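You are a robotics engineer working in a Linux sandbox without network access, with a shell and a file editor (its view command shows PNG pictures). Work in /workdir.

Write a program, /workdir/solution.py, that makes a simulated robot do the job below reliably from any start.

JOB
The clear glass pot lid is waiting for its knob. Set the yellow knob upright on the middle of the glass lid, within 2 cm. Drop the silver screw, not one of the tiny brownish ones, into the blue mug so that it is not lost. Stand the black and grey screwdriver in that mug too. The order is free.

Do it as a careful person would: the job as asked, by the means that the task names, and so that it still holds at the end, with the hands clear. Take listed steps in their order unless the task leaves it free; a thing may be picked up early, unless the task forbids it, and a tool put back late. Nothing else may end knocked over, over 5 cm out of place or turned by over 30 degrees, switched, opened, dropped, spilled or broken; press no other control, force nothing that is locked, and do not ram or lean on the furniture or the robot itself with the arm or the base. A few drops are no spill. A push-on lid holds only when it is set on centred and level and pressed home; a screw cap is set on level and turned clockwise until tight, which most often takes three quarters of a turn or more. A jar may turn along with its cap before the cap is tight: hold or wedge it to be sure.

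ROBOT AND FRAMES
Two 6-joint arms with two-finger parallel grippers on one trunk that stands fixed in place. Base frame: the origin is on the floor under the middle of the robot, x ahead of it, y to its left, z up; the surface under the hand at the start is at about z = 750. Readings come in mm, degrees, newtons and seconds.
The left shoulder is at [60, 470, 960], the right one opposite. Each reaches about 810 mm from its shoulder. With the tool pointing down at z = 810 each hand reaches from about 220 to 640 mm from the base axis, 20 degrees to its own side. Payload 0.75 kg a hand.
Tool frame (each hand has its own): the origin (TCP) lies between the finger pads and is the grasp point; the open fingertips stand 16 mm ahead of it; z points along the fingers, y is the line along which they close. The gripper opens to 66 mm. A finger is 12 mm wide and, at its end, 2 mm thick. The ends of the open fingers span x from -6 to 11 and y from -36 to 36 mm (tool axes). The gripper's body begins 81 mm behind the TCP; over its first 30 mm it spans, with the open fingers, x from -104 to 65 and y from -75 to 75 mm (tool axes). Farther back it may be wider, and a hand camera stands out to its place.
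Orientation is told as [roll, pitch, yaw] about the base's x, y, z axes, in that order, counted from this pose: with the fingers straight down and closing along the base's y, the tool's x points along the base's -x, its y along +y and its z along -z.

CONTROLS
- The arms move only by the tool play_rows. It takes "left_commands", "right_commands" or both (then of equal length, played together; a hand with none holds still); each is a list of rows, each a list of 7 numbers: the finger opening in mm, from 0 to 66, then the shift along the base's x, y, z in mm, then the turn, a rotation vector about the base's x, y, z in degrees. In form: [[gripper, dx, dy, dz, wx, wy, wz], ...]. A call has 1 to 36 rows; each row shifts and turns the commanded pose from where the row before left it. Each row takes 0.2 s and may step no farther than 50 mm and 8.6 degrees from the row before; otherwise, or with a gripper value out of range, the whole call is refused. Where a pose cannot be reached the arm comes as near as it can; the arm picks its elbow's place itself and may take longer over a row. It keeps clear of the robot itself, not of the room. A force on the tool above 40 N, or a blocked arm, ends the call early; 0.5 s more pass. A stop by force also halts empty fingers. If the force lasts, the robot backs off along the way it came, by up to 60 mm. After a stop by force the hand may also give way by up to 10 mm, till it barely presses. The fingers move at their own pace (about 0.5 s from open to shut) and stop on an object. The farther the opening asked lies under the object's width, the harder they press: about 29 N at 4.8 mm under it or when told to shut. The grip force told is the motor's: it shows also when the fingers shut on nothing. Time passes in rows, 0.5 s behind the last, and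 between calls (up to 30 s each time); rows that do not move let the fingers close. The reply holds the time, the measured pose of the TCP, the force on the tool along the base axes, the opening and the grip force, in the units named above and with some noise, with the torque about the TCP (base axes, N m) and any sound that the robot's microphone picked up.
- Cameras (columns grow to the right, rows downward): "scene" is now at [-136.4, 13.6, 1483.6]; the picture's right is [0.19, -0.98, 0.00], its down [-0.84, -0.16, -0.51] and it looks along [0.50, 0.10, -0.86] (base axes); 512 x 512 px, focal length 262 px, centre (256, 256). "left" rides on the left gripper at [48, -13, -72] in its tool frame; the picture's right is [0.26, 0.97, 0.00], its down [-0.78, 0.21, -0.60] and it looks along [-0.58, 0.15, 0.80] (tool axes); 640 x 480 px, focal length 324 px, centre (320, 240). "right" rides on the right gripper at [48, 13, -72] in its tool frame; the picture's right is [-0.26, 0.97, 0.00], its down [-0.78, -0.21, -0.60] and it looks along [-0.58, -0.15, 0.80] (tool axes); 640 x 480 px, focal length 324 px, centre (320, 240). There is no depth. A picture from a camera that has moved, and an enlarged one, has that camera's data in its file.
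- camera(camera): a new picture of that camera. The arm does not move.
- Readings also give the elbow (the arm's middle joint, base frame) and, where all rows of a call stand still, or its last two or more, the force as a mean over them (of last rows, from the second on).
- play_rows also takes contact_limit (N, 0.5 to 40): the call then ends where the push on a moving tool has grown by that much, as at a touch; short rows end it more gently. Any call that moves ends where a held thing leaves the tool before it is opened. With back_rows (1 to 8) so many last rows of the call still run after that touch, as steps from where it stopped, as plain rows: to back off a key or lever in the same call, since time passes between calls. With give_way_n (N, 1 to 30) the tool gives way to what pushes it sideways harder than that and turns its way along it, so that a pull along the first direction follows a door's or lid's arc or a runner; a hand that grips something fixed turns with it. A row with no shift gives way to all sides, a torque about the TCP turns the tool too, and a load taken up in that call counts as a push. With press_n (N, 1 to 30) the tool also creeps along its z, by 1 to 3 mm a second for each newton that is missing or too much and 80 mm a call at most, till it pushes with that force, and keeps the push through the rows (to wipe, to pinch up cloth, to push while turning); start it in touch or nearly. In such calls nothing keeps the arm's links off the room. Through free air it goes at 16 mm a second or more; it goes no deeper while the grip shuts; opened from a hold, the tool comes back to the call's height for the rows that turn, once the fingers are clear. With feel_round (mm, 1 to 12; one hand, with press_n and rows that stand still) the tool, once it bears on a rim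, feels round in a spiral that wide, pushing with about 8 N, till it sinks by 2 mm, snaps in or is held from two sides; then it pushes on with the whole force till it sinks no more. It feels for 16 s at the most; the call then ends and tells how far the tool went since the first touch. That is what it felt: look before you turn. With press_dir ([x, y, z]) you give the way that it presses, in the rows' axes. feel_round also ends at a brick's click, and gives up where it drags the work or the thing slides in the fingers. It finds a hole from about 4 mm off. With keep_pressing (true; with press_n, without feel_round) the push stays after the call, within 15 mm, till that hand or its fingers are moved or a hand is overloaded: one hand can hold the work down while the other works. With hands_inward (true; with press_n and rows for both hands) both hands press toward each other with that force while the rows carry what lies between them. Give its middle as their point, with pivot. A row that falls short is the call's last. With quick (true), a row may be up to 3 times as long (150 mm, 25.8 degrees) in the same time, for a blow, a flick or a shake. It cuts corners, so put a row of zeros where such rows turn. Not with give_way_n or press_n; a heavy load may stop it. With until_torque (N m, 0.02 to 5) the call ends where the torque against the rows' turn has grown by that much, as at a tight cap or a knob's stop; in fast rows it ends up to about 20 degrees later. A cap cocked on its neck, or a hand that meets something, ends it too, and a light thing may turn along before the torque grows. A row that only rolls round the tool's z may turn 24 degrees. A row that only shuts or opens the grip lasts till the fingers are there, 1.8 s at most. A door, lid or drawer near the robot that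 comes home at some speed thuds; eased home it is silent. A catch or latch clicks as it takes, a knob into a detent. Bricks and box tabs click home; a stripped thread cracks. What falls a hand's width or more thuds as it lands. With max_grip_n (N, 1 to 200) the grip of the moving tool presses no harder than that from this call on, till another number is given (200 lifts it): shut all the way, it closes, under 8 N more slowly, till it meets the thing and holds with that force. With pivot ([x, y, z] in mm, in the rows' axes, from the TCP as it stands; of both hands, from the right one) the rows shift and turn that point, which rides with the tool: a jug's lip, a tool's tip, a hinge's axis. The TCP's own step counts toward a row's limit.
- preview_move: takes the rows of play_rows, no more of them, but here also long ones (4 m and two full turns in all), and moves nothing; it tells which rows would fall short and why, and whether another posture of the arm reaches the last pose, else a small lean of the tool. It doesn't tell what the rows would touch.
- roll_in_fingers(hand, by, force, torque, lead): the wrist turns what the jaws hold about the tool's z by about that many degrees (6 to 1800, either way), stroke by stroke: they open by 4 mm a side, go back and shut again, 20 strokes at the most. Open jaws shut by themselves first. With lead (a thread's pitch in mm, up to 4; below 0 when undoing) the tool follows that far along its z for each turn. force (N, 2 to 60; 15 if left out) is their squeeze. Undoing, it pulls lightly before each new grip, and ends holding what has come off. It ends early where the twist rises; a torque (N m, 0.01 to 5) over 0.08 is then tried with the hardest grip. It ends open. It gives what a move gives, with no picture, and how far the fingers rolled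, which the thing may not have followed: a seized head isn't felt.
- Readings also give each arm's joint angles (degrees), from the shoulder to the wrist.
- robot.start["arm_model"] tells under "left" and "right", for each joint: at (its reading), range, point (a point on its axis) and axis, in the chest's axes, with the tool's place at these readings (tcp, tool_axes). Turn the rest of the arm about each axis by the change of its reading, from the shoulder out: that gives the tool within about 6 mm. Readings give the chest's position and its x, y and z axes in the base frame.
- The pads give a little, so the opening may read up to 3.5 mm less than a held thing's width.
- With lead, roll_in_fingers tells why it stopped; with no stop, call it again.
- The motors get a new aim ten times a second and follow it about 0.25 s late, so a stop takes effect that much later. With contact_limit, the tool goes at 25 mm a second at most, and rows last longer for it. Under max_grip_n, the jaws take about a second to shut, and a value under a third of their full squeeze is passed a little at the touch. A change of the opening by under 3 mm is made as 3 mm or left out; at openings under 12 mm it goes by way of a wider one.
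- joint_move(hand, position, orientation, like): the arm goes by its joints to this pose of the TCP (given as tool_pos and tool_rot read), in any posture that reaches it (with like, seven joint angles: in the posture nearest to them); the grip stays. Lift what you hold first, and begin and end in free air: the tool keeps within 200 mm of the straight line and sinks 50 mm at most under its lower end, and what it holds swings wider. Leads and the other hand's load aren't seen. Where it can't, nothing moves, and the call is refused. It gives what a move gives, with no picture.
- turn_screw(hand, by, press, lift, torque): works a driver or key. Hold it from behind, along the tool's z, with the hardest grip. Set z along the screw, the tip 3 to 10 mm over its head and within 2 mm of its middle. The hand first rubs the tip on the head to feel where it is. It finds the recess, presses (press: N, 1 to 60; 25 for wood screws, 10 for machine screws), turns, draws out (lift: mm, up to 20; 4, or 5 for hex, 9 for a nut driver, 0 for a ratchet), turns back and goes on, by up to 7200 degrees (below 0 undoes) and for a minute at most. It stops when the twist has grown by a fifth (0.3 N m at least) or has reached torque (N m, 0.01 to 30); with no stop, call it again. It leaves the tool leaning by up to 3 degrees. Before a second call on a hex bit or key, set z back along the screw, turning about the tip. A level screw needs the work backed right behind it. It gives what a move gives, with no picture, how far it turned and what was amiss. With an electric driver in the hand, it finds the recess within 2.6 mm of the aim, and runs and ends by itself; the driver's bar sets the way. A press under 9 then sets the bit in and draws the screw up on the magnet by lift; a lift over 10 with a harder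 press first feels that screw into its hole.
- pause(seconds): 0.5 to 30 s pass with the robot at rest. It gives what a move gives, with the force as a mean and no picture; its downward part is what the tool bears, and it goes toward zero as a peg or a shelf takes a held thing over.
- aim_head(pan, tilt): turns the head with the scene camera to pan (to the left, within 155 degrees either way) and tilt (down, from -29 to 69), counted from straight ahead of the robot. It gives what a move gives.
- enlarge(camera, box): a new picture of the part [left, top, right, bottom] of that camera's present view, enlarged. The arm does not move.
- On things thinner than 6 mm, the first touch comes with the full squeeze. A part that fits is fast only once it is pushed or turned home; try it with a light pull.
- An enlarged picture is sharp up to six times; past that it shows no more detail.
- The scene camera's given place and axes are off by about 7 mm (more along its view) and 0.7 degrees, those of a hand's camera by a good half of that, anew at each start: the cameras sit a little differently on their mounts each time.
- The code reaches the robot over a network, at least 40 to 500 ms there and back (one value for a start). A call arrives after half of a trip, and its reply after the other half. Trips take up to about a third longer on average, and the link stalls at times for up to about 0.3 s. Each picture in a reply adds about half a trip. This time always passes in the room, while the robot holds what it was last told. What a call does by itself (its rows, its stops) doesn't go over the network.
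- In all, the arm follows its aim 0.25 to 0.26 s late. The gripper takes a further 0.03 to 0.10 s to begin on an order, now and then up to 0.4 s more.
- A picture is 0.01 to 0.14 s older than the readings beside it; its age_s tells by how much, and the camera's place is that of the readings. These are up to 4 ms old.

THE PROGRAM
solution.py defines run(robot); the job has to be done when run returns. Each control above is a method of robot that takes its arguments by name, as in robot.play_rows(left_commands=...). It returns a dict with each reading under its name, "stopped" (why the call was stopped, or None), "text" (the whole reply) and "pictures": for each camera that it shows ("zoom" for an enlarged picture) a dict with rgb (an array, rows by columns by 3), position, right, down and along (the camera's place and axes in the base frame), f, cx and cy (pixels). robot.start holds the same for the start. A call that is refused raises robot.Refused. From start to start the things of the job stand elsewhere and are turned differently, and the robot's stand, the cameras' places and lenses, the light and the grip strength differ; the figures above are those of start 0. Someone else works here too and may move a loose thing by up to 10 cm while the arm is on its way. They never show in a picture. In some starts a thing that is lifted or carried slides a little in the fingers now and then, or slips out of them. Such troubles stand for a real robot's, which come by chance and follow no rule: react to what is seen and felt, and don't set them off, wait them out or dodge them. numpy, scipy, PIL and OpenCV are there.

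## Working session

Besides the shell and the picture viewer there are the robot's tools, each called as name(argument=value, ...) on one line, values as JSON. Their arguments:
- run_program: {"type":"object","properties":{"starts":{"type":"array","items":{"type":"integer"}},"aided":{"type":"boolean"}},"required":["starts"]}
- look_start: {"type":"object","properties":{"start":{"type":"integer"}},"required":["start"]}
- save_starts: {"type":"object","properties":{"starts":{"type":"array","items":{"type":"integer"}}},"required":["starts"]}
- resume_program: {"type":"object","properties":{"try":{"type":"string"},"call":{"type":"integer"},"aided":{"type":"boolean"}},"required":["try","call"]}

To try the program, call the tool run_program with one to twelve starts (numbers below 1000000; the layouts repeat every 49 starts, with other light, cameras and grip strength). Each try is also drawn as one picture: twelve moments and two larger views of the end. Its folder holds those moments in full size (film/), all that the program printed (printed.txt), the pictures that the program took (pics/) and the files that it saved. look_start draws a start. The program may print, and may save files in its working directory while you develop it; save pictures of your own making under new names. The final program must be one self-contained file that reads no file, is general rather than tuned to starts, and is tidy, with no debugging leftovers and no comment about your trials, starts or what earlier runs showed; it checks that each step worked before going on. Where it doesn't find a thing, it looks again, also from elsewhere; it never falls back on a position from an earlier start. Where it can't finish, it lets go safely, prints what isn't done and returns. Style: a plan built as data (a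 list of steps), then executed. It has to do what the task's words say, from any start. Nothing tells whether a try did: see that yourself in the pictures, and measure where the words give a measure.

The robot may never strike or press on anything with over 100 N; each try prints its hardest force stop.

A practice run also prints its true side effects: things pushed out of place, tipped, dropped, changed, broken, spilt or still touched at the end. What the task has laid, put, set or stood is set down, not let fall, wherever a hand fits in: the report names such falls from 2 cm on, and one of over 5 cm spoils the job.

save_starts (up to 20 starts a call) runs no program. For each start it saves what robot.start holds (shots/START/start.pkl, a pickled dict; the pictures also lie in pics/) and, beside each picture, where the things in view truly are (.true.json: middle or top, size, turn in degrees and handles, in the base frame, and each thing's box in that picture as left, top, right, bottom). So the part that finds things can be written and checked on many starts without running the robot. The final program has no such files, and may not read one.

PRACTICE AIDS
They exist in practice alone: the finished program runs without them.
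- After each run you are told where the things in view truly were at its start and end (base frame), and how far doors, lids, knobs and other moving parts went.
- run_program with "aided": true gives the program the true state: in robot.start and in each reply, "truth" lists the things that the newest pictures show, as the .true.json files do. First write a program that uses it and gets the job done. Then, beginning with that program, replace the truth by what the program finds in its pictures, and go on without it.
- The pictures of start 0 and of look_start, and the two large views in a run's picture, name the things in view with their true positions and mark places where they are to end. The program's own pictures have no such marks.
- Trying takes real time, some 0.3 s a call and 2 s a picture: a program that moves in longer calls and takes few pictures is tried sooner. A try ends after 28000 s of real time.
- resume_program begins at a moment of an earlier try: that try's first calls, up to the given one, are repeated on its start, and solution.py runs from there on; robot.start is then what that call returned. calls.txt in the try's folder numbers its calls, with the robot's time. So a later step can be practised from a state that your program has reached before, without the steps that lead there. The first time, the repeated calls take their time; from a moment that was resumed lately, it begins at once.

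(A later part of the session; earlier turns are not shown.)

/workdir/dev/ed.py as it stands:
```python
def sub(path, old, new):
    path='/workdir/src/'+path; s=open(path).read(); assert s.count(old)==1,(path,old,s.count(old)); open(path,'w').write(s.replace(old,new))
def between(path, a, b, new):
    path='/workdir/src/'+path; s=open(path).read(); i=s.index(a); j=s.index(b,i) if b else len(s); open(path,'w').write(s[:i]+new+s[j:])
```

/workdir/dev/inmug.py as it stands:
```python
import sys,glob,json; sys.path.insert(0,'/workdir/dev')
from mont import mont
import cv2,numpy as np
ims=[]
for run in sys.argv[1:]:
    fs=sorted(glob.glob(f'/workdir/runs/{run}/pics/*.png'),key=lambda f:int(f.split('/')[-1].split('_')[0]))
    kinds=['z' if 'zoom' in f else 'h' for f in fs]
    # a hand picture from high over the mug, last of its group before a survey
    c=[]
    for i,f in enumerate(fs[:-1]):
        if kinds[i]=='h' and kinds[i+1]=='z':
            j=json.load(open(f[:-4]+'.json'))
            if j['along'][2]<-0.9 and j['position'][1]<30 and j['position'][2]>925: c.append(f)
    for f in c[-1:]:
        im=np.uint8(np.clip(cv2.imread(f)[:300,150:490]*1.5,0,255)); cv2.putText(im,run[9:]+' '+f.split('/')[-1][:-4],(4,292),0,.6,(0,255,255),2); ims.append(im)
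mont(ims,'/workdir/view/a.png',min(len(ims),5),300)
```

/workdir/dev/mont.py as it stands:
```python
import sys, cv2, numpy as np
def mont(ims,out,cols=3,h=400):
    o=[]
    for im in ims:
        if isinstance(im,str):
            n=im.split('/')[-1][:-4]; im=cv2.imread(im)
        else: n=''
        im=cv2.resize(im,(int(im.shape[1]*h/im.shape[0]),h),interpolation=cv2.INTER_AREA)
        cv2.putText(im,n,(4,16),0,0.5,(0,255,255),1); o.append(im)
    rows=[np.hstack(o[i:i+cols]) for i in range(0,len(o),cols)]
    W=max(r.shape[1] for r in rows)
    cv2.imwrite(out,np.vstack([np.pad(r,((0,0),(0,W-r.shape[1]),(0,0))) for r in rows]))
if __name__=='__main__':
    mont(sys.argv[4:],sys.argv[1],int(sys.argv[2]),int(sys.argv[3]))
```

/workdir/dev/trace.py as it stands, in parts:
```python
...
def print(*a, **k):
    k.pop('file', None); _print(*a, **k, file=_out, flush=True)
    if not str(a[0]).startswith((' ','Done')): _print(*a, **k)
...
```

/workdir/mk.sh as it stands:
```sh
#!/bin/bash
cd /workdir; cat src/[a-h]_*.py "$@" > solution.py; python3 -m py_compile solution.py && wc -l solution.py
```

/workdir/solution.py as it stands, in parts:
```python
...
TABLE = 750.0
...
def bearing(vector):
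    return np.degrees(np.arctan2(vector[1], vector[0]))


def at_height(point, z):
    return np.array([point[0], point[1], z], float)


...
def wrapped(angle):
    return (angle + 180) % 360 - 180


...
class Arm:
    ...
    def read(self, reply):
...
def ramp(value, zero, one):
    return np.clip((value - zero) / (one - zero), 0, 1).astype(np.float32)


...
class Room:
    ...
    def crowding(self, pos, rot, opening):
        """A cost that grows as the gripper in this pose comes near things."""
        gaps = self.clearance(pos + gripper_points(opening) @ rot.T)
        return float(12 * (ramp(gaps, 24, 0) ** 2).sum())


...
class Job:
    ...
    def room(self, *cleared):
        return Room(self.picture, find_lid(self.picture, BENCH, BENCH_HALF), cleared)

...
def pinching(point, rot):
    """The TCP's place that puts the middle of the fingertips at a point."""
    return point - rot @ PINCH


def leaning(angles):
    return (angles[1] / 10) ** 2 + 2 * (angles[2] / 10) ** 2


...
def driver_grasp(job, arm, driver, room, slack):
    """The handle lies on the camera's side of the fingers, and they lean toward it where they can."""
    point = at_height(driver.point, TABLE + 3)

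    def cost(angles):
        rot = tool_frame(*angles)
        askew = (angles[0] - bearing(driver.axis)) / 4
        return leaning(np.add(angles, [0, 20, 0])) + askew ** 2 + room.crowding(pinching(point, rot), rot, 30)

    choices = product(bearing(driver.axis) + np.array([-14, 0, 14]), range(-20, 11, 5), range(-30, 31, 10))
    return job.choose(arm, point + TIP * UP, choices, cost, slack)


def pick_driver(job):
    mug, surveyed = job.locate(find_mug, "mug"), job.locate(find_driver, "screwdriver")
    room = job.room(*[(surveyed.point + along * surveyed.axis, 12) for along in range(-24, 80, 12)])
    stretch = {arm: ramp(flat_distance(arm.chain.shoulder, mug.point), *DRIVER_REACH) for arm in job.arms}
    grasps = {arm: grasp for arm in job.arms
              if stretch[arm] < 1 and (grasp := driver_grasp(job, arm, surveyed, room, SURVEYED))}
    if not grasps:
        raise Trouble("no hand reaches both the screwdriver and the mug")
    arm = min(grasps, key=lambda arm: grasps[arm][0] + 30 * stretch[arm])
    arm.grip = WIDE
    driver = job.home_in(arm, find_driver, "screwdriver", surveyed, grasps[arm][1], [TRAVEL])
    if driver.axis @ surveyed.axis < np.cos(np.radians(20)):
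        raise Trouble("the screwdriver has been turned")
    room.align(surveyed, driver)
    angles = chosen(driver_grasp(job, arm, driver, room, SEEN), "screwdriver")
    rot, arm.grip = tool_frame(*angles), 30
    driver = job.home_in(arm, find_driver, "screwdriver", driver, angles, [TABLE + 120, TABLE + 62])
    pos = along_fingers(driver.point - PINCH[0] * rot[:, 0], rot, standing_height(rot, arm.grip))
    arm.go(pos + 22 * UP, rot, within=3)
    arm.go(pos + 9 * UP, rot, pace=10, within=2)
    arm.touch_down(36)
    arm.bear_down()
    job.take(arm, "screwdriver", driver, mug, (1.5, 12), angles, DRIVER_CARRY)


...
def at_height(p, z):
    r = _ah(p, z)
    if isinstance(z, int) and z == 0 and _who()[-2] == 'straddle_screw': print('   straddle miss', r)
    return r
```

run_program(starts=[46,95,144], aided=true)

```text
start 46: the program ran to its end; ended at 328 s after 261 calls; force stops 0; side effects: none; picture: runs/039_start46/film.png
truly, at the start (base frame, mm): lid knob middle [465.0, 261.0, 762.0], turned 55.0 degrees; glass lid middle [623.0, 315.0, 761.0], turned 94.0 degrees; silver screw middle [448.0, 142.0, 757.0], turned 53.0 degrees; mug middle [433.0, 22.0, 797.0], turned 81.0 degrees; cross-head screwdriver middle [350.0, -52.0, 762.0], turned 0.0 degrees; round base cover middle [641.0, 42.0, 848.0], turned -90.0 degrees; black screw middle [641.0, 42.0, 844.0], turned -90.0 degrees; electric pot middle [610.0, 41.0, 802.0], turned -90.0 degrees
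truly, at the end (base frame, mm): lid knob middle [629.0, 312.0, 783.0], turned -14.0 degrees; glass lid middle [623.0, 315.0, 761.0], turned 94.0 degrees; mug middle [433.0, 21.0, 797.0], turned 82.0 degrees; cross-head screwdriver middle [456.0, -15.0, 872.0], turned -100.0 degrees; power bank middle [516.0, 629.0, 762.0], turned -85.0 degrees; microfibre cloth middle [596.0, -380.0, 772.0], its own corners [[626.0, -292.0, 753.0], [708.0, -460.0, 757.0], [566.0, -461.0, 759.0], [538.0, -300.0, 753.0]], 38% lying open; click pen middle [622.0, 530.0, 758.0], turned -104.0 degrees
truly, parts that move: power bank button slides from 0 (shut) to 1 (open) mm: -0 at the start, -0 to -0 on the way, -0 at the end; pot switch turns from -12 (shut) to 12 (open) degrees: -12 at the start, -12 to -12 on the way, -12 at the end; lid latch turns from 0 (shut) to 60 (open) degrees: -0 at the start, -0 to -0 on the way, -0 at the end
Setback: the knob is not where it was.
Setback: the right arm was stopped: stopped in row 6 (right hand): the held thing left the tool; the commanded pose is now the measured one.
Setback: the load slipped out of the fingers.

start 95: the program ran to its end; ended at 320 s after 229 calls; force stops 0; side effects: none; picture: runs/039_start95/film.png
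truly, at the start (base frame, mm): lid knob middle [465.0, 261.0, 762.0], turned 55.0 degrees; glass lid middle [623.0, 315.0, 761.0], turned 94.0 degrees; silver screw middle [448.0, 142.0, 757.0], turned 53.0 degrees; mug middle [433.0, 22.0, 797.0], turned 81.0 degrees; cross-head screwdriver middle [350.0, -52.0, 762.0], turned 0.0 degrees; pot switch middle [670.0, 123.0, 826.0], turned to -12.0 degrees (shut -12.0, open 12.0); round base cover middle [641.0, 42.0, 848.0], turned -90.0 degrees; electric pot middle [610.0, 41.0, 802.0], turned -90.0 degrees
truly, at the end (base frame, mm): lid knob middle [632.0, 311.0, 783.0], turned -14.0 degrees; glass lid middle [623.0, 315.0, 761.0], turned 94.0 degrees; silver screw middle [435.0, 1.0, 762.0], turned 45.0 degrees; mug middle [433.0, 21.0, 797.0], turned 81.0 degrees; cross-head screwdriver middle [452.0, 26.0, 874.0], turned 13.0 degrees; power bank middle [516.0, 629.0, 762.0], turned -85.0 degrees; microfibre cloth middle [596.0, -380.0, 772.0], its own corners [[626.0, -292.0, 753.0], [708.0, -460.0, 757.0], [566.0, -461.0, 759.0], [538.0, -300.0, 753.0]], 38% lying open; click pen middle [622.0, 530.0, 758.0], turned -104.0 degrees
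truly, parts that move: pot switch turns from -12 (shut) to 12 (open) degrees: -12 at the start, -12 to -12 on the way, -12 at the end; power bank button slides from 0 (shut) to 1 (open) mm: -0 at the start, -0 to -0 on the way, -0 at the end; lid latch turns from 0 (shut) to 60 (open) degrees: -0 at the start, -0 to -0 on the way, -0 at the end

start 144: the program ran to its end; ended at 250 s after 199 calls; force stops 0; side effects: none; picture: runs/039_start144/film.png
truly, at the start (base frame, mm): lid knob middle [465.0, 261.0, 762.0], turned 55.0 degrees; glass lid middle [623.0, 315.0, 761.0], turned 94.0 degrees; silver screw middle [448.0, 142.0, 757.0], turned 53.0 degrees; mug middle [433.0, 22.0, 797.0], turned 81.0 degrees; cross-head screwdriver middle [350.0, -52.0, 762.0], turned 0.0 degrees; round base cover middle [641.0, 42.0, 848.0], turned -90.0 degrees
truly, at the end (base frame, mm): lid knob middle [632.0, 309.0, 783.0], turned -14.0 degrees; glass lid middle [623.0, 315.0, 761.0], turned 94.0 degrees; silver screw middle [432.0, 3.0, 760.0], turned 38.0 degrees; mug middle [433.0, 22.0, 797.0], turned 81.0 degrees; cross-head screwdriver middle [459.0, 17.0, 873.0], turned 21.0 degrees; power bank middle [516.0, 629.0, 762.0], turned -85.0 degrees; microfibre cloth middle [596.0, -380.0, 772.0], its own corners [[626.0, -292.0, 753.0], [708.0, -460.0, 757.0], [566.0, -461.0, 759.0], [538.0, -300.0, 753.0]], 38% lying open; click pen middle [622.0, 530.0, 758.0], turned -104.0 degrees
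truly, parts that move: power bank button slides from 0 (shut) to 1 (open) mm: -0 at the start, -0 to -0 on the way, -0 at the end; pot switch turns from -12 (shut) to 12 (open) degrees: -12 at the start, -12 to -12 on the way, -12 at the end; lid latch turns from 0 (shut) to 60 (open) degrees: -0 at the start, -0 to -0 on the way, -0 at the end
```

```bash
cd /workdir && n=$(grep -n "left the tool" runs/039_start46/trace.txt | head -1 | cut -d: -f1); sed -n "$((n-16)),$((n+34))p" runs/039_start46/trace.txt | cut -c1-200; grep -h "detail\|speck\|END" runs/039_start*/trace.txt | cut -c1-300
```

```text
      [148] true silver screw [431.0, -3.0, 760.0] yaw 34.0 tilt 79
   [148] grip left 14 -> 14.4 at [436.9 -12.8 824.1]
   [157] find_mug [431.   7. 845.] ax [0. 0. 1.] s0.89 v1.00
   [159] find_mug [429.  -2. 845.] ax [0. 0. 1.] s0.51 v0.75
   [159] speck 0.195
   [167] find_mug [431.   7. 845.] ax [0. 0. 1.] s0.88 v1.00
   [167] find_driver [350. -18. 762.] ax [-0.  1.  0.] s0.81 v1.00
   choose left 38.2 [105. -20. -30.]
   choose right 19.7 [ 91. -10. -20.]
   [171] find_driver [340. -10. 762.] ax [0. 1. 0.] s0.68 v0.71
   choose right 18.4 [ 90. -15. -20.]
   [174] find_driver [339. -12. 762.] ax [0. 1. 0.] s0.65 v0.66
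   [176] find_driver [340. -15. 762.] ax [0. 1. 0.] s0.60 v0.62
   [186] touch None [336.8  -8.  768.6] z/lag/F 776.1/3/0 773.1/2/1 770.1/1/0 768.5/2/2 768.5/4/4 768.5/6/6 768.6/0/-0
   [188] grip right 0 -> 4.8 at [336.5  -7.6 767.6]
   pinch shift (tool axes) [-0.1  0.5  0.4] width 4.8
      [190] stopped stopped in row 6 (right hand): the held thing left the tool; the commanded pose  {'left_tool_pos': [250.7, 470.6, 1000.8], 'left_force': [-1.6, 0.2, -0.7], 'left_joint angles': [-0
Setback: the right arm was stopped: stopped in row 6 (right hand): the held thing left the tool; the commanded pose is now the measured one.
   [192] grip right 0 -> 0.0 at [336.2  -6.9 788.6]
Setback: the load slipped out of the fingers.
   [193] grip right 14 -> 14.1 at [336.2  -6.9 788.7]
   [201] find_mug [431.   7. 845.] ax [0. 0. 1.] s0.88 v1.00
   [201] find_driver [350. -19. 762.] ax [0. 1. 0.] s0.82 v1.00
   choose left 25.4 [ 90. -20. -20.]
   choose right 26.8 [ 90. -10. -20.]
   [206] find_driver [346. -36. 762.] ax [0. 1. 0.] s0.60 v0.64
   choose left 26.0 [ 89. -20. -20.]
   [209] find_driver [346. -34. 762.] ax [0. 1. 0.] s0.65 v0.68
   [211] find_driver [346. -31. 762.] ax [0. 1. 0.] s0.62 v0.66
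   [220] touch None [346.5 -26.9 773.9] z/lag/F 778.1/1/-2 775.6/1/-2 773.4/1/1 773.1/3/1 773.3/5/1 773.4/8/5 773.9/0/-1
      [222] true cross-head screwdriver [353.0, -54.0, 762.0] yaw -1.0 tilt 88
   [222] grip left 0 -> 4.8 at [346.3 -27.5 772.6]
   pinch shift (tool axes) [-0.   0.3  0.3] width 4.8
      [224] true cross-head screwdriver [353.0, -52.0, 782.0] yaw -1.0 tilt 89
      [225] true cross-head screwdriver [355.0, -50.0, 973.0] yaw -1.0 tilt 89
   upright yaw -31 az -51
      [226] true cross-head screwdriver [455.0, 5.0, 994.0] yaw -98.0 tilt 169
   [227] find_held_driver [ 457.2    5.9 1019.8] ax [ 0.1 -0.1  1. ] s0.61 v0.96
   [227] find_mug [431.   7. 845.] ax [0. 0. 1.] s0.80 v1.00
      [228] true cross-head screwdriver [445.0, -2.0, 989.0] yaw -98.0 tilt 169
   [229] find_held_driver [ 450.6   -1.3 1014.3] ax [ 0.1 -0.1  1. ] s0.58 v1.00
   [229] find_mug [431.   7. 845.] ax [0. 0. 1.] s0.78 v1.00
      [230] true cross-head screwdriver [440.0, -2.0, 990.0] yaw -98.0 tilt 169
   [231] find_held_driver [ 445.1   -0.9 1015.3] ax [ 0.1 -0.1  1. ] s0.57 v1.00
   [231] find_mug [431.   7. 845.] ax [0. 0. 1.] s0.77 v1.00
      [232] true cross-head screwdriver [441.0, -4.0, 949.0] yaw -98.0 tilt 170
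      [233] true cross-head screwdriver [443.0, -5.0, 904.0] yaw -98.0 tilt 171
      [235] true cross-head screwdriver [442.0, -5.0, 900.0] yaw -98.0 tilt 171
      [239] true cross-head screwdriver [443.0, -6.0, 891.0] yaw -98.0 tilt 171
      [241] true cross-head screwdriver [443.0, -7.0, 886.0] yaw -98.0 tilt 171
      [244] true cross-head screwdriver [443.0, -7.0, 881.0] yaw -98.0 tilt 171
   [141] speck 0.248
   [199] detail 0.429
 END {'lid knob': ([632.0, 309.0, 783.0], 0), 'glass lid': ([623.0, 315.0, 761.0], 0), 'silver screw': ([432.0, 3.0, 760.0], 79), 'mug': ([433.0, 22.0, 797.0], 0), 'cross-head screwdriver': ([459.0, 17.0, 873.0], 166)}
   [159] speck 0.195
   [261] detail 0.361
 END {'lid knob': ([629.0, 312.0, 783.0], 0), 'glass lid': ([623.0, 315.0, 761.0], 0), 'silver screw': ([431.0, -3.0, 760.0], 79), 'mug': ([433.0, 21.0, 797.0], 0), 'cross-head screwdriver': ([456.0, -15.0, 872.0], 164)}
   [169] speck 0.191
   [229] detail 0.418
 END {'lid knob': ([632.0, 311.0, 783.0], 0), 'glass lid': ([623.0, 315.0, 761.0], 0), 'silver screw': ([435.0, 1.0, 762.0], 108), 'mug': ([433.0, 21.0, 797.0], 0), 'cross-head screwdriver': ([452.0, 26.0, 874.0], 167)}
```

```bash
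cd /workdir && python3 - <<'E'
import sys,glob; sys.path.insert(0,'dev')
from ed import sub
g=[f.split('/')[-1] for f in glob.glob('src/*.py') if 'def pick_driver' in open(f).read()][0]
sub(g,'''    """The handle lies on the camera's side of the fingers, and they lean toward it where they can."""
    point = at_height(driver.point, TABLE + 3)
''','''    """The handle lies on the camera's side of the fingers, and they lean toward it where they can.

    A wrist that is twisted far round may not be able to turn the screwdriver upright afterwards."""
    point = at_height(driver.point, TABLE + 3)
    azimuth = bearing(point - arm.chain.shoulder)
''')
sub(g,'''        askew = (angles[0] - bearing(driver.axis)) / 4
        return leaning(np.add(angles, [0, 20, 0])) + askew ** 2 + room.crowding(pinching(point, rot), rot, 30)
''','''        askew = (angles[0] - bearing(driver.axis)) / 4
        twist = 25 * ramp(abs(wrapped(angles[0] - azimuth)), 100, 170)
        return leaning(np.add(angles, [0, 20, 0])) + askew ** 2 + twist + room.crowding(pinching(point, rot), rot, 30)
''')
E
./mk.sh && awk 'length>120' solution.py | wc -l && cp solution.py final_candidate_2.py && diff final_candidate_1.py solution.py | grep '^[<>]' | wc -l
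```

```text
1393 solution.py
0
48
```

run_program(starts=[291,245,246,247,248,249,250,251,252,253,254,255])

```text
start 291: the program ran to its end; ended at 415 s after 302 calls; force stops 0; side effects: none; picture: runs/040_start291/film.png
truly, at the start (base frame, mm): lid knob middle [465.0, 261.0, 762.0], turned 55.0 degrees; glass lid middle [623.0, 315.0, 761.0], turned 94.0 degrees; mug middle [433.0, 22.0, 797.0], turned 81.0 degrees; cross-head screwdriver middle [350.0, -52.0, 762.0], turned 0.0 degrees; round base cover middle [641.0, 42.0, 848.0], turned -90.0 degrees; electric pot middle [610.0, 41.0, 802.0], turned -90.0 degrees
truly, at the end (base frame, mm): lid knob middle [623.0, 310.0, 783.0], turned 1.0 degrees; glass lid middle [623.0, 315.0, 761.0], turned 94.0 degrees; mug middle [433.0, 22.0, 797.0], turned 82.0 degrees; cross-head screwdriver middle [454.0, -13.0, 870.0], turned -10.0 degrees; power bank middle [516.0, 629.0, 762.0], turned -85.0 degrees; microfibre cloth middle [596.0, -380.0, 772.0], its own corners [[626.0, -292.0, 753.0], [708.0, -460.0, 757.0], [566.0, -461.0, 759.0], [538.0, -300.0, 753.0]], 38% lying open; click pen middle [622.0, 530.0, 758.0], turned -104.0 degrees
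truly, parts that move: power bank button slides from 0 (shut) to 1 (open) mm: -0 at the start, -0 to -0 on the way, -0 at the end; pot switch turns from -12 (shut) to 12 (open) degrees: -12 at the start, -12 to -12 on the way, -12 at the end; lid latch turns from 0 (shut) to 60 (open) degrees: -0 at the start, -0 to -0 on the way, -0 at the end
Setback: the right arm was stopped: stopped in row 8 (right hand): the held thing left the tool; the commanded pose is now the measured one.
Setback: the load slipped out of the fingers.
Done: the knob stands on the middle of the lid
Done: the silver screw is in the mug
Done: the screwdriver stands in the mug

start 245: the program ran to its end; ended at 261 s after 221 calls; force stops 0; side effects: none; picture: runs/040_start245/film.png
truly, at the start (base frame, mm): lid knob middle [293.0, 435.0, 762.0], turned 167.0 degrees; glass lid middle [431.0, 197.0, 761.0], turned -88.0 degrees; silver screw middle [352.0, -23.0, 757.0], turned -56.0 degrees; mug middle [389.0, -221.0, 797.0], turned 7.0 degrees; cross-head screwdriver middle [300.0, -102.0, 762.0], turned 0.0 degrees; round base cover middle [591.0, -8.0, 848.0], turned -90.0 degrees; electric pot middle [560.0, -9.0, 802.0], turned -90.0 degrees; click pen middle [572.0, 480.0, 758.0], turned -104.0 degrees
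truly, at the end (base frame, mm): lid knob middle [433.0, 190.0, 783.0], turned 152.0 degrees; glass lid middle [431.0, 197.0, 761.0], turned -88.0 degrees; mug middle [389.0, -221.0, 797.0], turned 7.0 degrees; cross-head screwdriver middle [375.0, -193.0, 866.0], turned -5.0 degrees; power bank middle [466.0, 579.0, 762.0], turned -85.0 degrees; microfibre cloth middle [546.0, -430.0, 772.0], its own corners [[576.0, -342.0, 753.0], [658.0, -510.0, 757.0], [516.0, -511.0, 759.0], [488.0, -350.0, 753.0]], 38% lying open; click pen middle [572.0, 480.0, 758.0], turned -104.0 degrees
truly, parts that move: power bank button slides from 0 (shut) to 1 (open) mm: -0 at the start, -0 to -0 on the way, -0 at the end; pen button slides from 0 (shut) to 5 (open) mm: -0 at the start, -0 to -0 on the way, -0 at the end; lid latch turns from 0 (shut) to 60 (open) degrees: -0 at the start, -0 to -0 on the way, -0 at the end
Setback: the knob is not where it was.
Done: the knob stands on the middle of the lid
Done: the silver screw is in the mug
Done: the screwdriver stands in the mug

start 246: the program ran to its end; ended at 355 s after 293 calls; force stops 0; side effects: none; picture: runs/040_start246/film.png
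truly, at the start (base frame, mm): lid knob middle [455.0, 317.0, 762.0], turned 137.0 degrees; glass lid middle [584.0, 181.0, 761.0], turned 88.0 degrees; silver screw middle [357.0, 197.0, 757.0], turned 71.0 degrees; mug middle [410.0, -108.0, 797.0], turned -90.0 degrees; cross-head screwdriver middle [300.0, -102.0, 762.0], turned 0.0 degrees; round base cover middle [591.0, -8.0, 848.0], turned -90.0 degrees; black screw middle [591.0, -8.0, 844.0], turned -90.0 degrees; electric pot middle [560.0, -9.0, 802.0], turned -90.0 degrees; pot switch middle [620.0, 73.0, 826.0], turned to -12.0 degrees (shut -12.0, open 12.0); lid latch middle [763.0, -159.0, 922.0], turned to -0.0 degrees (shut 0.0, open 60.0)
truly, at the end (base frame, mm): lid knob middle [591.0, 177.0, 783.0], turned 154.0 degrees; glass lid middle [584.0, 181.0, 761.0], turned 87.0 degrees; silver screw middle [415.0, -90.0, 760.0], turned 33.0 degrees; mug middle [410.0, -107.0, 797.0], turned -91.0 degrees; cross-head screwdriver middle [426.0, -63.0, 874.0], turned -82.0 degrees; power bank middle [466.0, 580.0, 762.0], turned -85.0 degrees; microfibre cloth middle [546.0, -430.0, 772.0], its own corners [[576.0, -342.0, 753.0], [658.0, -510.0, 757.0], [516.0, -510.0, 759.0], [488.0, -350.0, 753.0]], 38% lying open; click pen middle [572.0, 480.0, 758.0], turned -104.0 degrees
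truly, parts that move: pot switch turns from -12 (shut) to 12 (open) degrees: -12 at the start, -12 to -12 on the way, -12 at the end; lid latch turns from 0 (shut) to 60 (open) degrees: -0 at the start, -0 to -0 on the way, -0 at the end; power bank button slides from 0 (shut) to 1 (open) mm: -0 at the start, -0 to -0 on the way, -0 at the end; pen button slides from 0 (shut) to 5 (open) mm: -0 at the start, -0 to -0 on the way, -0 at the end
Setback: the knob is not where it was.
Setback: the right arm was stopped: stopped in row 7 (right hand): the held thing left the tool; the commanded pose is now the measured one.
Setback: the load slipped out of the fingers.
Setback: the right arm was stopped: stopped in row 8 (right hand): the held thing left the tool; the commanded pose is now the measured one.
Setback: the load slipped out of the fingers.
Done: the knob stands on the middle of the lid
Done: the silver screw is in the mug
Done: the screwdriver stands in the mug

start 247: the program ran to its end; ended at 402 s after 284 calls; force stops 0; side effects: none; picture: runs/040_start247/film.png
truly, at the start (base frame, mm): lid knob middle [332.0, 211.0, 762.0], turned 159.0 degrees; glass lid middle [587.0, 182.0, 761.0], turned -1.0 degrees; mug middle [439.0, -190.0, 797.0], turned 60.0 degrees; cross-head screwdriver middle [350.0, -102.0, 762.0], turned 0.0 degrees; round base cover middle [641.0, -8.0, 848.0], turned -90.0 degrees; black screw middle [641.0, -8.0, 844.0], turned -90.0 degrees; electric pot middle [610.0, -9.0, 802.0], turned -90.0 degrees
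truly, at the end (base frame, mm): lid knob middle [590.0, 177.0, 783.0], turned 156.0 degrees; glass lid middle [587.0, 182.0, 761.0], turned -1.0 degrees; silver screw middle [440.0, -209.0, 760.0], turned 131.0 degrees; mug middle [439.0, -191.0, 797.0], turned 60.0 degrees; cross-head screwdriver middle [421.0, -212.0, 869.0], turned -52.0 degrees; power bank middle [516.0, 580.0, 762.0], turned -85.0 degrees; microfibre cloth middle [596.0, -430.0, 772.0], its own corners [[626.0, -342.0, 753.0], [708.0, -510.0, 757.0], [566.0, -510.0, 759.0], [538.0, -350.0, 753.0]], 38% lying open; click pen middle [622.0, 480.0, 758.0], turned -104.0 degrees
truly, parts that move: power bank button slides from 0 (shut) to 1 (open) mm: -0 at the start, -0 to -0 on the way, -0 at the end; pot switch turns from -12 (shut) to 12 (open) degrees: -12 at the start, -12 to -12 on the way, -12 at the end; lid latch turns from 0 (shut) to 60 (open) degrees: -0 at the start, -0 to -0 on the way, -0 at the end
Done: the knob stands on the middle of the lid
Done: the silver screw is in the mug
Done: the screwdriver stands in the mug

start 248: the program ran to its end; ended at 400 s after 290 calls; force stops 0; side effects: none; picture: runs/040_start248/film.png
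truly, at the start (base frame, mm): lid knob middle [421.0, 326.0, 762.0], turned -41.0 degrees; glass lid middle [634.0, 225.0, 761.0], turned 131.0 degrees; silver screw middle [418.0, 159.0, 757.0], turned -1.0 degrees; mug middle [575.0, -176.0, 797.0], turned 173.0 degrees; cross-head screwdriver middle [400.0, -102.0, 762.0], turned 0.0 degrees
truly, at the end (base frame, mm): lid knob middle [634.0, 224.0, 783.0], turned -29.0 degrees; glass lid middle [634.0, 225.0, 761.0], turned 131.0 degrees; silver screw middle [582.0, -157.0, 760.0], turned -102.0 degrees; mug middle [575.0, -176.0, 797.0], turned 173.0 degrees; cross-head screwdriver middle [601.0, -174.0, 869.0], turned -28.0 degrees; power bank middle [566.0, 579.0, 762.0], turned -85.0 degrees
truly, parts that move: power bank button slides from 0 (shut) to 1 (open) mm: -0 at the start, -0 to -0 on the way, -0 at the end; pot switch turns from -12 (shut) to 12 (open) degrees: -12 at the start, -12 to -12 on the way, -12 at the end; cook lever slides from 0 (shut) to 12 (open) mm: -0 at the start, -0 to -0 on the way, -0 at the end; rice cooker lid turns from 0 (shut) to 93 (open) degrees: -0 at the start, -0 to -0 on the way, -0 at the end; lid latch turns from 0 (shut) to 60 (open) degrees: -0 at the start, -0 to -0 on the way, -0 at the end
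Done: the knob stands on the middle of the lid
Done: the silver screw is in the mug
Done: the screwdriver stands in the mug

start 249: the program ran to its end; ended at 433 s after 287 calls; force stops 0; side effects: none; picture: runs/040_start249/film.png
truly, at the start (base frame, mm): lid knob middle [292.0, 302.0, 762.0], turned -112.0 degrees; glass lid middle [628.0, 244.0, 761.0], turned 56.0 degrees; silver screw middle [376.0, 186.0, 757.0], turned -12.0 degrees; mug middle [456.0, -180.0, 797.0], turned 103.0 degrees; cross-head screwdriver middle [350.0, -102.0, 762.0], turned 0.0 degrees; round base cover middle [641.0, -8.0, 848.0], turned -90.0 degrees; black screw middle [641.0, -8.0, 844.0], turned -90.0 degrees; electric pot middle [610.0, -9.0, 802.0], turned -90.0 degrees
truly, at the end (base frame, mm): lid knob middle [623.0, 248.0, 783.0], turned -17.0 degrees; glass lid middle [628.0, 244.0, 761.0], turned 56.0 degrees; silver screw middle [454.0, -194.0, 760.0], turned -76.0 degrees; mug middle [455.0, -180.0, 797.0], turned 99.0 degrees; cross-head screwdriver middle [486.0, -199.0, 870.0], turned 23.0 degrees; power bank middle [516.0, 579.0, 762.0], turned -85.0 degrees; microfibre cloth middle [596.0, -430.0, 772.0], its own corners [[626.0, -342.0, 753.0], [708.0, -510.0, 757.0], [566.0, -511.0, 759.0], [538.0, -350.0, 753.0]], 38% lying open; click pen middle [622.0, 480.0, 758.0], turned -104.0 degrees
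truly, parts that move: power bank button slides from 0 (shut) to 1 (open) mm: -0 at the start, -0 to -0 on the way, -0 at the end; cook lever slides from 0 (shut) to 12 (open) mm: -0 at the start, -0 to -0 on the way, -0 at the end; pot switch turns from -12 (shut) to 12 (open) degrees: -12 at the start, -12 to -12 on the way, -12 at the end
Done: the knob stands on the middle of the lid
Done: the silver screw is in the mug
Done: the screwdriver stands in the mug

start 250: the program ran to its end; ended at 267 s after 219 calls; force stops 0; side effects: none; picture: runs/040_start250/film.png
truly, at the start (base frame, mm): lid knob middle [462.0, 374.0, 762.0], turned -34.0 degrees; glass lid middle [433.0, 156.0, 761.0], turned -95.0 degrees; silver screw middle [375.0, -17.0, 757.0], turned 55.0 degrees; mug middle [449.0, -236.0, 797.0], turned -12.0 degrees; cross-head screwdriver middle [350.0, -152.0, 762.0], turned 0.0 degrees; round base cover middle [641.0, -58.0, 848.0], turned -90.0 degrees
truly, at the end (base frame, mm): lid knob middle [439.0, 154.0, 783.0], turned -49.0 degrees; glass lid middle [433.0, 156.0, 761.0], turned -95.0 degrees; mug middle [449.0, -236.0, 797.0], turned -12.0 degrees; cross-head screwdriver middle [450.0, -206.0, 872.0], turned -27.0 degrees; power bank middle [516.0, 530.0, 762.0], turned -85.0 degrees; microfibre cloth middle [596.0, -480.0, 772.0], its own corners [[626.0, -392.0, 753.0], [708.0, -560.0, 757.0], [566.0, -560.0, 759.0], [538.0, -400.0, 753.0]], 38% lying open; click pen middle [622.0, 430.0, 758.0], turned -104.0 degrees
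truly, parts that move: power bank button slides from 0 (shut) to 1 (open) mm: -0 at the start, -0 to -0 on the way, -0 at the end; pen button slides from 0 (shut) to 5 (open) mm: -0 at the start, -0 to -0 on the way, -0 at the end; pot switch turns from -12 (shut) to 12 (open) degrees: -12 at the start, -12 to -12 on the way, -12 at the end
Done: the knob stands on the middle of the lid
Done: the silver screw is in the mug
Done: the screwdriver stands in the mug

start 251: the program ran to its end; ended at 461 s after 300 calls; force stops 0; side effects: none; picture: runs/040_start251/film.png
truly, at the start (base frame, mm): lid knob middle [414.0, 359.0, 762.0], turned -146.0 degrees; glass lid middle [571.0, 204.0, 761.0], turned 5.0 degrees; mug middle [510.0, -158.0, 797.0], turned -90.0 degrees; cross-head screwdriver middle [400.0, -152.0, 762.0], turned 0.0 degrees
truly, at the end (base frame, mm): lid knob middle [575.0, 201.0, 783.0], turned 146.0 degrees; glass lid middle [571.0, 204.0, 761.0], turned 5.0 degrees; silver screw middle [530.0, -126.0, 760.0], turned 125.0 degrees; mug middle [510.0, -158.0, 797.0], turned -90.0 degrees; cross-head screwdriver middle [526.0, -116.0, 868.0], turned -4.0 degrees; power bank middle [566.0, 530.0, 762.0], turned -85.0 degrees
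truly, parts that move: power bank button slides from 0 (shut) to 1 (open) mm: -0 at the start, -0 to -0 on the way, -0 at the end; pen button slides from 0 (shut) to 5 (open) mm: -0 at the start, -0 to -0 on the way, -0 at the end; pot switch turns from -12 (shut) to 12 (open) degrees: -12 at the start, -12 to -12 on the way, -12 at the end; cook lever slides from 0 (shut) to 12 (open) mm: -0 at the start, -0 to -0 on the way, -0 at the end; lid latch turns from 0 (shut) to 60 (open) degrees: -0 at the start, -0 to -0 on the way, -0 at the end
Setback: the knob is not where it was.
Done: the knob stands on the middle of the lid
Done: the silver screw is in the mug
Done: the screwdriver stands in the mug

start 252: the program ran to its end; ended at 315 s after 224 calls; force stops 0; side effects: none; picture: runs/040_start252/film.png
truly, at the start (base frame, mm): lid knob middle [364.0, 306.0, 762.0], turned -39.0 degrees; glass lid middle [557.0, 274.0, 761.0], turned 158.0 degrees; silver screw middle [428.0, 74.0, 757.0], turned 138.0 degrees; mug middle [460.0, -58.0, 797.0], turned -90.0 degrees; cross-head screwdriver middle [350.0, -52.0, 762.0], turned 0.0 degrees; round base cover middle [641.0, 42.0, 848.0], turned -90.0 degrees; black screw middle [641.0, 42.0, 844.0], turned -90.0 degrees; electric pot middle [610.0, 41.0, 802.0], turned -90.0 degrees; pot switch middle [670.0, 123.0, 826.0], turned to -12.0 degrees (shut -12.0, open 12.0)
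truly, at the end (base frame, mm): lid knob middle [558.0, 270.0, 783.0], turned -14.0 degrees; glass lid middle [557.0, 274.0, 761.0], turned 158.0 degrees; silver screw middle [462.0, -43.0, 760.0], turned -139.0 degrees; mug middle [460.0, -58.0, 797.0], turned -89.0 degrees; cross-head screwdriver middle [464.0, -8.0, 873.0], turned 1.0 degrees; power bank middle [516.0, 629.0, 762.0], turned -85.0 degrees; microfibre cloth middle [596.0, -380.0, 772.0], its own corners [[626.0, -292.0, 753.0], [708.0, -460.0, 757.0], [566.0, -461.0, 759.0], [538.0, -300.0, 753.0]], 38% lying open; click pen middle [622.0, 530.0, 758.0], turned -104.0 degrees
truly, parts that move: pot switch turns from -12 (shut) to 12 (open) degrees: -12 at the start, -12 to -12 on the way, -12 at the end; power bank button slides from 0 (shut) to 1 (open) mm: -0 at the start, -0 to -0 on the way, -0 at the end; lid latch turns from 0 (shut) to 60 (open) degrees: -0 at the start, -0 to -0 on the way, -0 at the end; cook lever slides from 0 (shut) to 12 (open) mm: -0 at the start, -0 to -0 on the way, -0 at the end
Done: the knob stands on the middle of the lid
Done: the silver screw is in the mug
Done: the screwdriver stands in the mug

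start 253: the program ran to its end; ended at 322 s after 269 calls; force stops 0; side effects: none; picture: runs/040_start253/film.png
truly, at the start (base frame, mm): lid knob middle [416.0, 455.0, 762.0], turned -48.0 degrees; glass lid middle [561.0, 265.0, 761.0], turned -125.0 degrees; silver screw middle [348.0, 248.0, 757.0], turned 57.0 degrees; mug middle [469.0, -165.0, 797.0], turned 149.0 degrees; cross-head screwdriver middle [350.0, -52.0, 762.0], turned 0.0 degrees; round base cover middle [641.0, 42.0, 848.0], turned -90.0 degrees; electric pot middle [610.0, 41.0, 802.0], turned -90.0 degrees
truly, at the end (base frame, mm): lid knob middle [559.0, 263.0, 783.0], turned -18.0 degrees; glass lid middle [561.0, 265.0, 761.0], turned -125.0 degrees; silver screw middle [486.0, -175.0, 760.0], turned -34.0 degrees; mug middle [469.0, -165.0, 797.0], turned 149.0 degrees; cross-head screwdriver middle [504.0, -148.0, 871.0], turned -9.0 degrees; power bank middle [516.0, 630.0, 762.0], turned -85.0 degrees; microfibre cloth middle [596.0, -380.0, 772.0], its own corners [[626.0, -292.0, 753.0], [708.0, -460.0, 757.0], [566.0, -460.0, 759.0], [538.0, -300.0, 753.0]], 38% lying open; click pen middle [622.0, 530.0, 758.0], turned -104.0 degrees
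truly, parts that move: power bank button slides from 0 (shut) to 1 (open) mm: -0 at the start, -0 to -0 on the way, -0 at the end; pen button slides from 0 (shut) to 5 (open) mm: -0 at the start, -0 to -0 on the way, -0 at the end; pot switch turns from -12 (shut) to 12 (open) degrees: -12 at the start, -12 to -12 on the way, -12 at the end; lid latch turns from 0 (shut) to 60 (open) degrees: -0 at the start, -0 to -0 on the way, -0 at the end; cook lever slides from 0 (shut) to 12 (open) mm: -0 at the start, -0 to -0 on the way, -0 at the end
Done: the knob stands on the middle of the lid
Done: the silver screw is in the mug
Done: the screwdriver stands in the mug

start 254: the program ran to its end; ended at 490 s after 300 calls; force stops 0; side effects: none; picture: runs/040_start254/film.png
truly, at the start (base frame, mm): lid knob middle [367.0, 259.0, 762.0], turned -148.0 degrees; glass lid middle [530.0, 268.0, 761.0], turned -107.0 degrees; silver screw middle [485.0, 96.0, 757.0], turned -8.0 degrees; mug middle [495.0, -212.0, 797.0], turned -80.0 degrees; cross-head screwdriver middle [350.0, -102.0, 762.0], turned 0.0 degrees; round base cover middle [641.0, -8.0, 848.0], turned -90.0 degrees; electric pot middle [610.0, -9.0, 802.0], turned -90.0 degrees
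truly, at the end (base frame, mm): lid knob middle [532.0, 269.0, 783.0], turned 149.0 degrees; glass lid middle [530.0, 268.0, 761.0], turned -107.0 degrees; silver screw middle [520.0, -185.0, 760.0], turned -179.0 degrees; mug middle [495.0, -212.0, 797.0], turned -80.0 degrees; cross-head screwdriver middle [496.0, -195.0, 869.0], turned -4.0 degrees; power bank middle [516.0, 579.0, 762.0], turned -85.0 degrees; microfibre cloth middle [596.0, -430.0, 772.0], its own corners [[626.0, -342.0, 753.0], [708.0, -510.0, 757.0], [566.0, -511.0, 759.0], [538.0, -350.0, 753.0]], 38% lying open; click pen middle [622.0, 480.0, 758.0], turned -104.0 degrees
truly, parts that move: power bank button slides from 0 (shut) to 1 (open) mm: -0 at the start, -0 to -0 on the way, -0 at the end; lid latch turns from 0 (shut) to 60 (open) degrees: -0 at the start, -0 to -0 on the way, -0 at the end; pot switch turns from -12 (shut) to 12 (open) degrees: -12 at the start, -12 to -12 on the way, -12 at the end; rice cooker lid turns from 0 (shut) to 93 (open) degrees: -0 at the start, -0 to -0 on the way, -0 at the end; cook lever slides from 0 (shut) to 12 (open) mm: -0 at the start, -0 to -0 on the way, -0 at the end
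Setback: the screw is not where it was.
Done: the knob stands on the middle of the lid
Done: the silver screw is in the mug
Done: the screwdriver stands in the mug

start 255: the program ran to its end; ended at 474 s after 303 calls; force stops 0; side effects: none; picture: runs/040_start255/film.png
truly, at the start (base frame, mm): lid knob middle [378.0, 448.0, 762.0], turned -180.0 degrees; glass lid middle [593.0, 226.0, 761.0], turned 118.0 degrees; silver screw middle [467.0, 63.0, 757.0], turned 36.0 degrees; mug middle [552.0, -212.0, 797.0], turned -68.0 degrees; cross-head screwdriver middle [350.0, -102.0, 762.0], turned 0.0 degrees; round base cover middle [641.0, -8.0, 848.0], turned -90.0 degrees; black screw middle [641.0, -8.0, 844.0], turned -90.0 degrees; electric pot middle [610.0, -9.0, 802.0], turned -90.0 degrees; pot switch middle [670.0, 73.0, 826.0], turned to -12.0 degrees (shut -12.0, open 12.0)
truly, at the end (base frame, mm): lid knob middle [599.0, 224.0, 783.0], turned 151.0 degrees; glass lid middle [593.0, 226.0, 761.0], turned 118.0 degrees; silver screw middle [565.0, -181.0, 760.0], turned -4.0 degrees; mug middle [551.0, -210.0, 797.0], turned -71.0 degrees; cross-head screwdriver middle [546.0, -192.0, 869.0], turned -70.0 degrees; power bank middle [516.0, 580.0, 762.0], turned -85.0 degrees; microfibre cloth middle [596.0, -430.0, 772.0], its own corners [[626.0, -342.0, 753.0], [708.0, -510.0, 757.0], [566.0, -510.0, 759.0], [538.0, -350.0, 753.0]], 38% lying open; click pen middle [622.0, 480.0, 758.0], turned -104.0 degrees
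truly, parts that move: pot switch turns from -12 (shut) to 12 (open) degrees: -12 at the start, -12 to -12 on the way, -12 at the end; power bank button slides from 0 (shut) to 1 (open) mm: -0 at the start, -0 to -0 on the way, -0 at the end; pen button slides from 0 (shut) to 5 (open) mm: -0 at the start, -0 to -0 on the way, -0 at the end; cook lever slides from 0 (shut) to 12 (open) mm: -0 at the start, -0 to -0 on the way, -0 at the end; lid latch turns from 0 (shut) to 60 (open) degrees: -0 at the start, -0 to -0 on the way, -0 at the end; rice cooker lid turns from 0 (shut) to 93 (open) degrees: -0 at the start, -0 to -0 on the way, -0 at the end
Done: the knob stands on the middle of the lid
Done: the silver screw is in the mug
Done: the screwdriver stands in the mug
```

```bash
cd /workdir && python3 dev/inmug.py 040_start291 040_start245 040_start250 && python3 - <<'E'
for run in ('040_start291','040_start246'):
    L=[l.split() for l in open(f'runs/{run}/calls.txt') if l[0].isdigit()]
    for i,l in enumerate(L):
        if l[3]=='joint_move' and i>10:
            print(run,'total',len(L),[f"{x[0]}@{x[1]}{x[3][:3]}" for x in L[i-5:i+2]], 'surveys before:',sum(1 for a,b in zip(L[:i],L[1:i]) if a[3]!='enlarge' and b[3]=='enlarge'))
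E
```

```text
040_start291 total 302 ['227@303.9pla', '228@305.4pla', '229@306.7pla', '230@308.9pla', '231@311.8pla', '232@312.7joi', '233@314.0pla'] surveys before: 5
040_start246 total 293 ['190@221.6pla', '191@222.6pla', '192@224.0pla', '193@225.2pla', '194@227.5pla', '195@228.3joi', '196@229.4pla'] surveys before: 5
040_start246 total 293 ['224@262.5pla', '225@263.9pla', '226@265.1pla', '227@267.1pla', '228@269.7pla', '229@270.4joi', '230@271.6pla'] surveys before: 6
```

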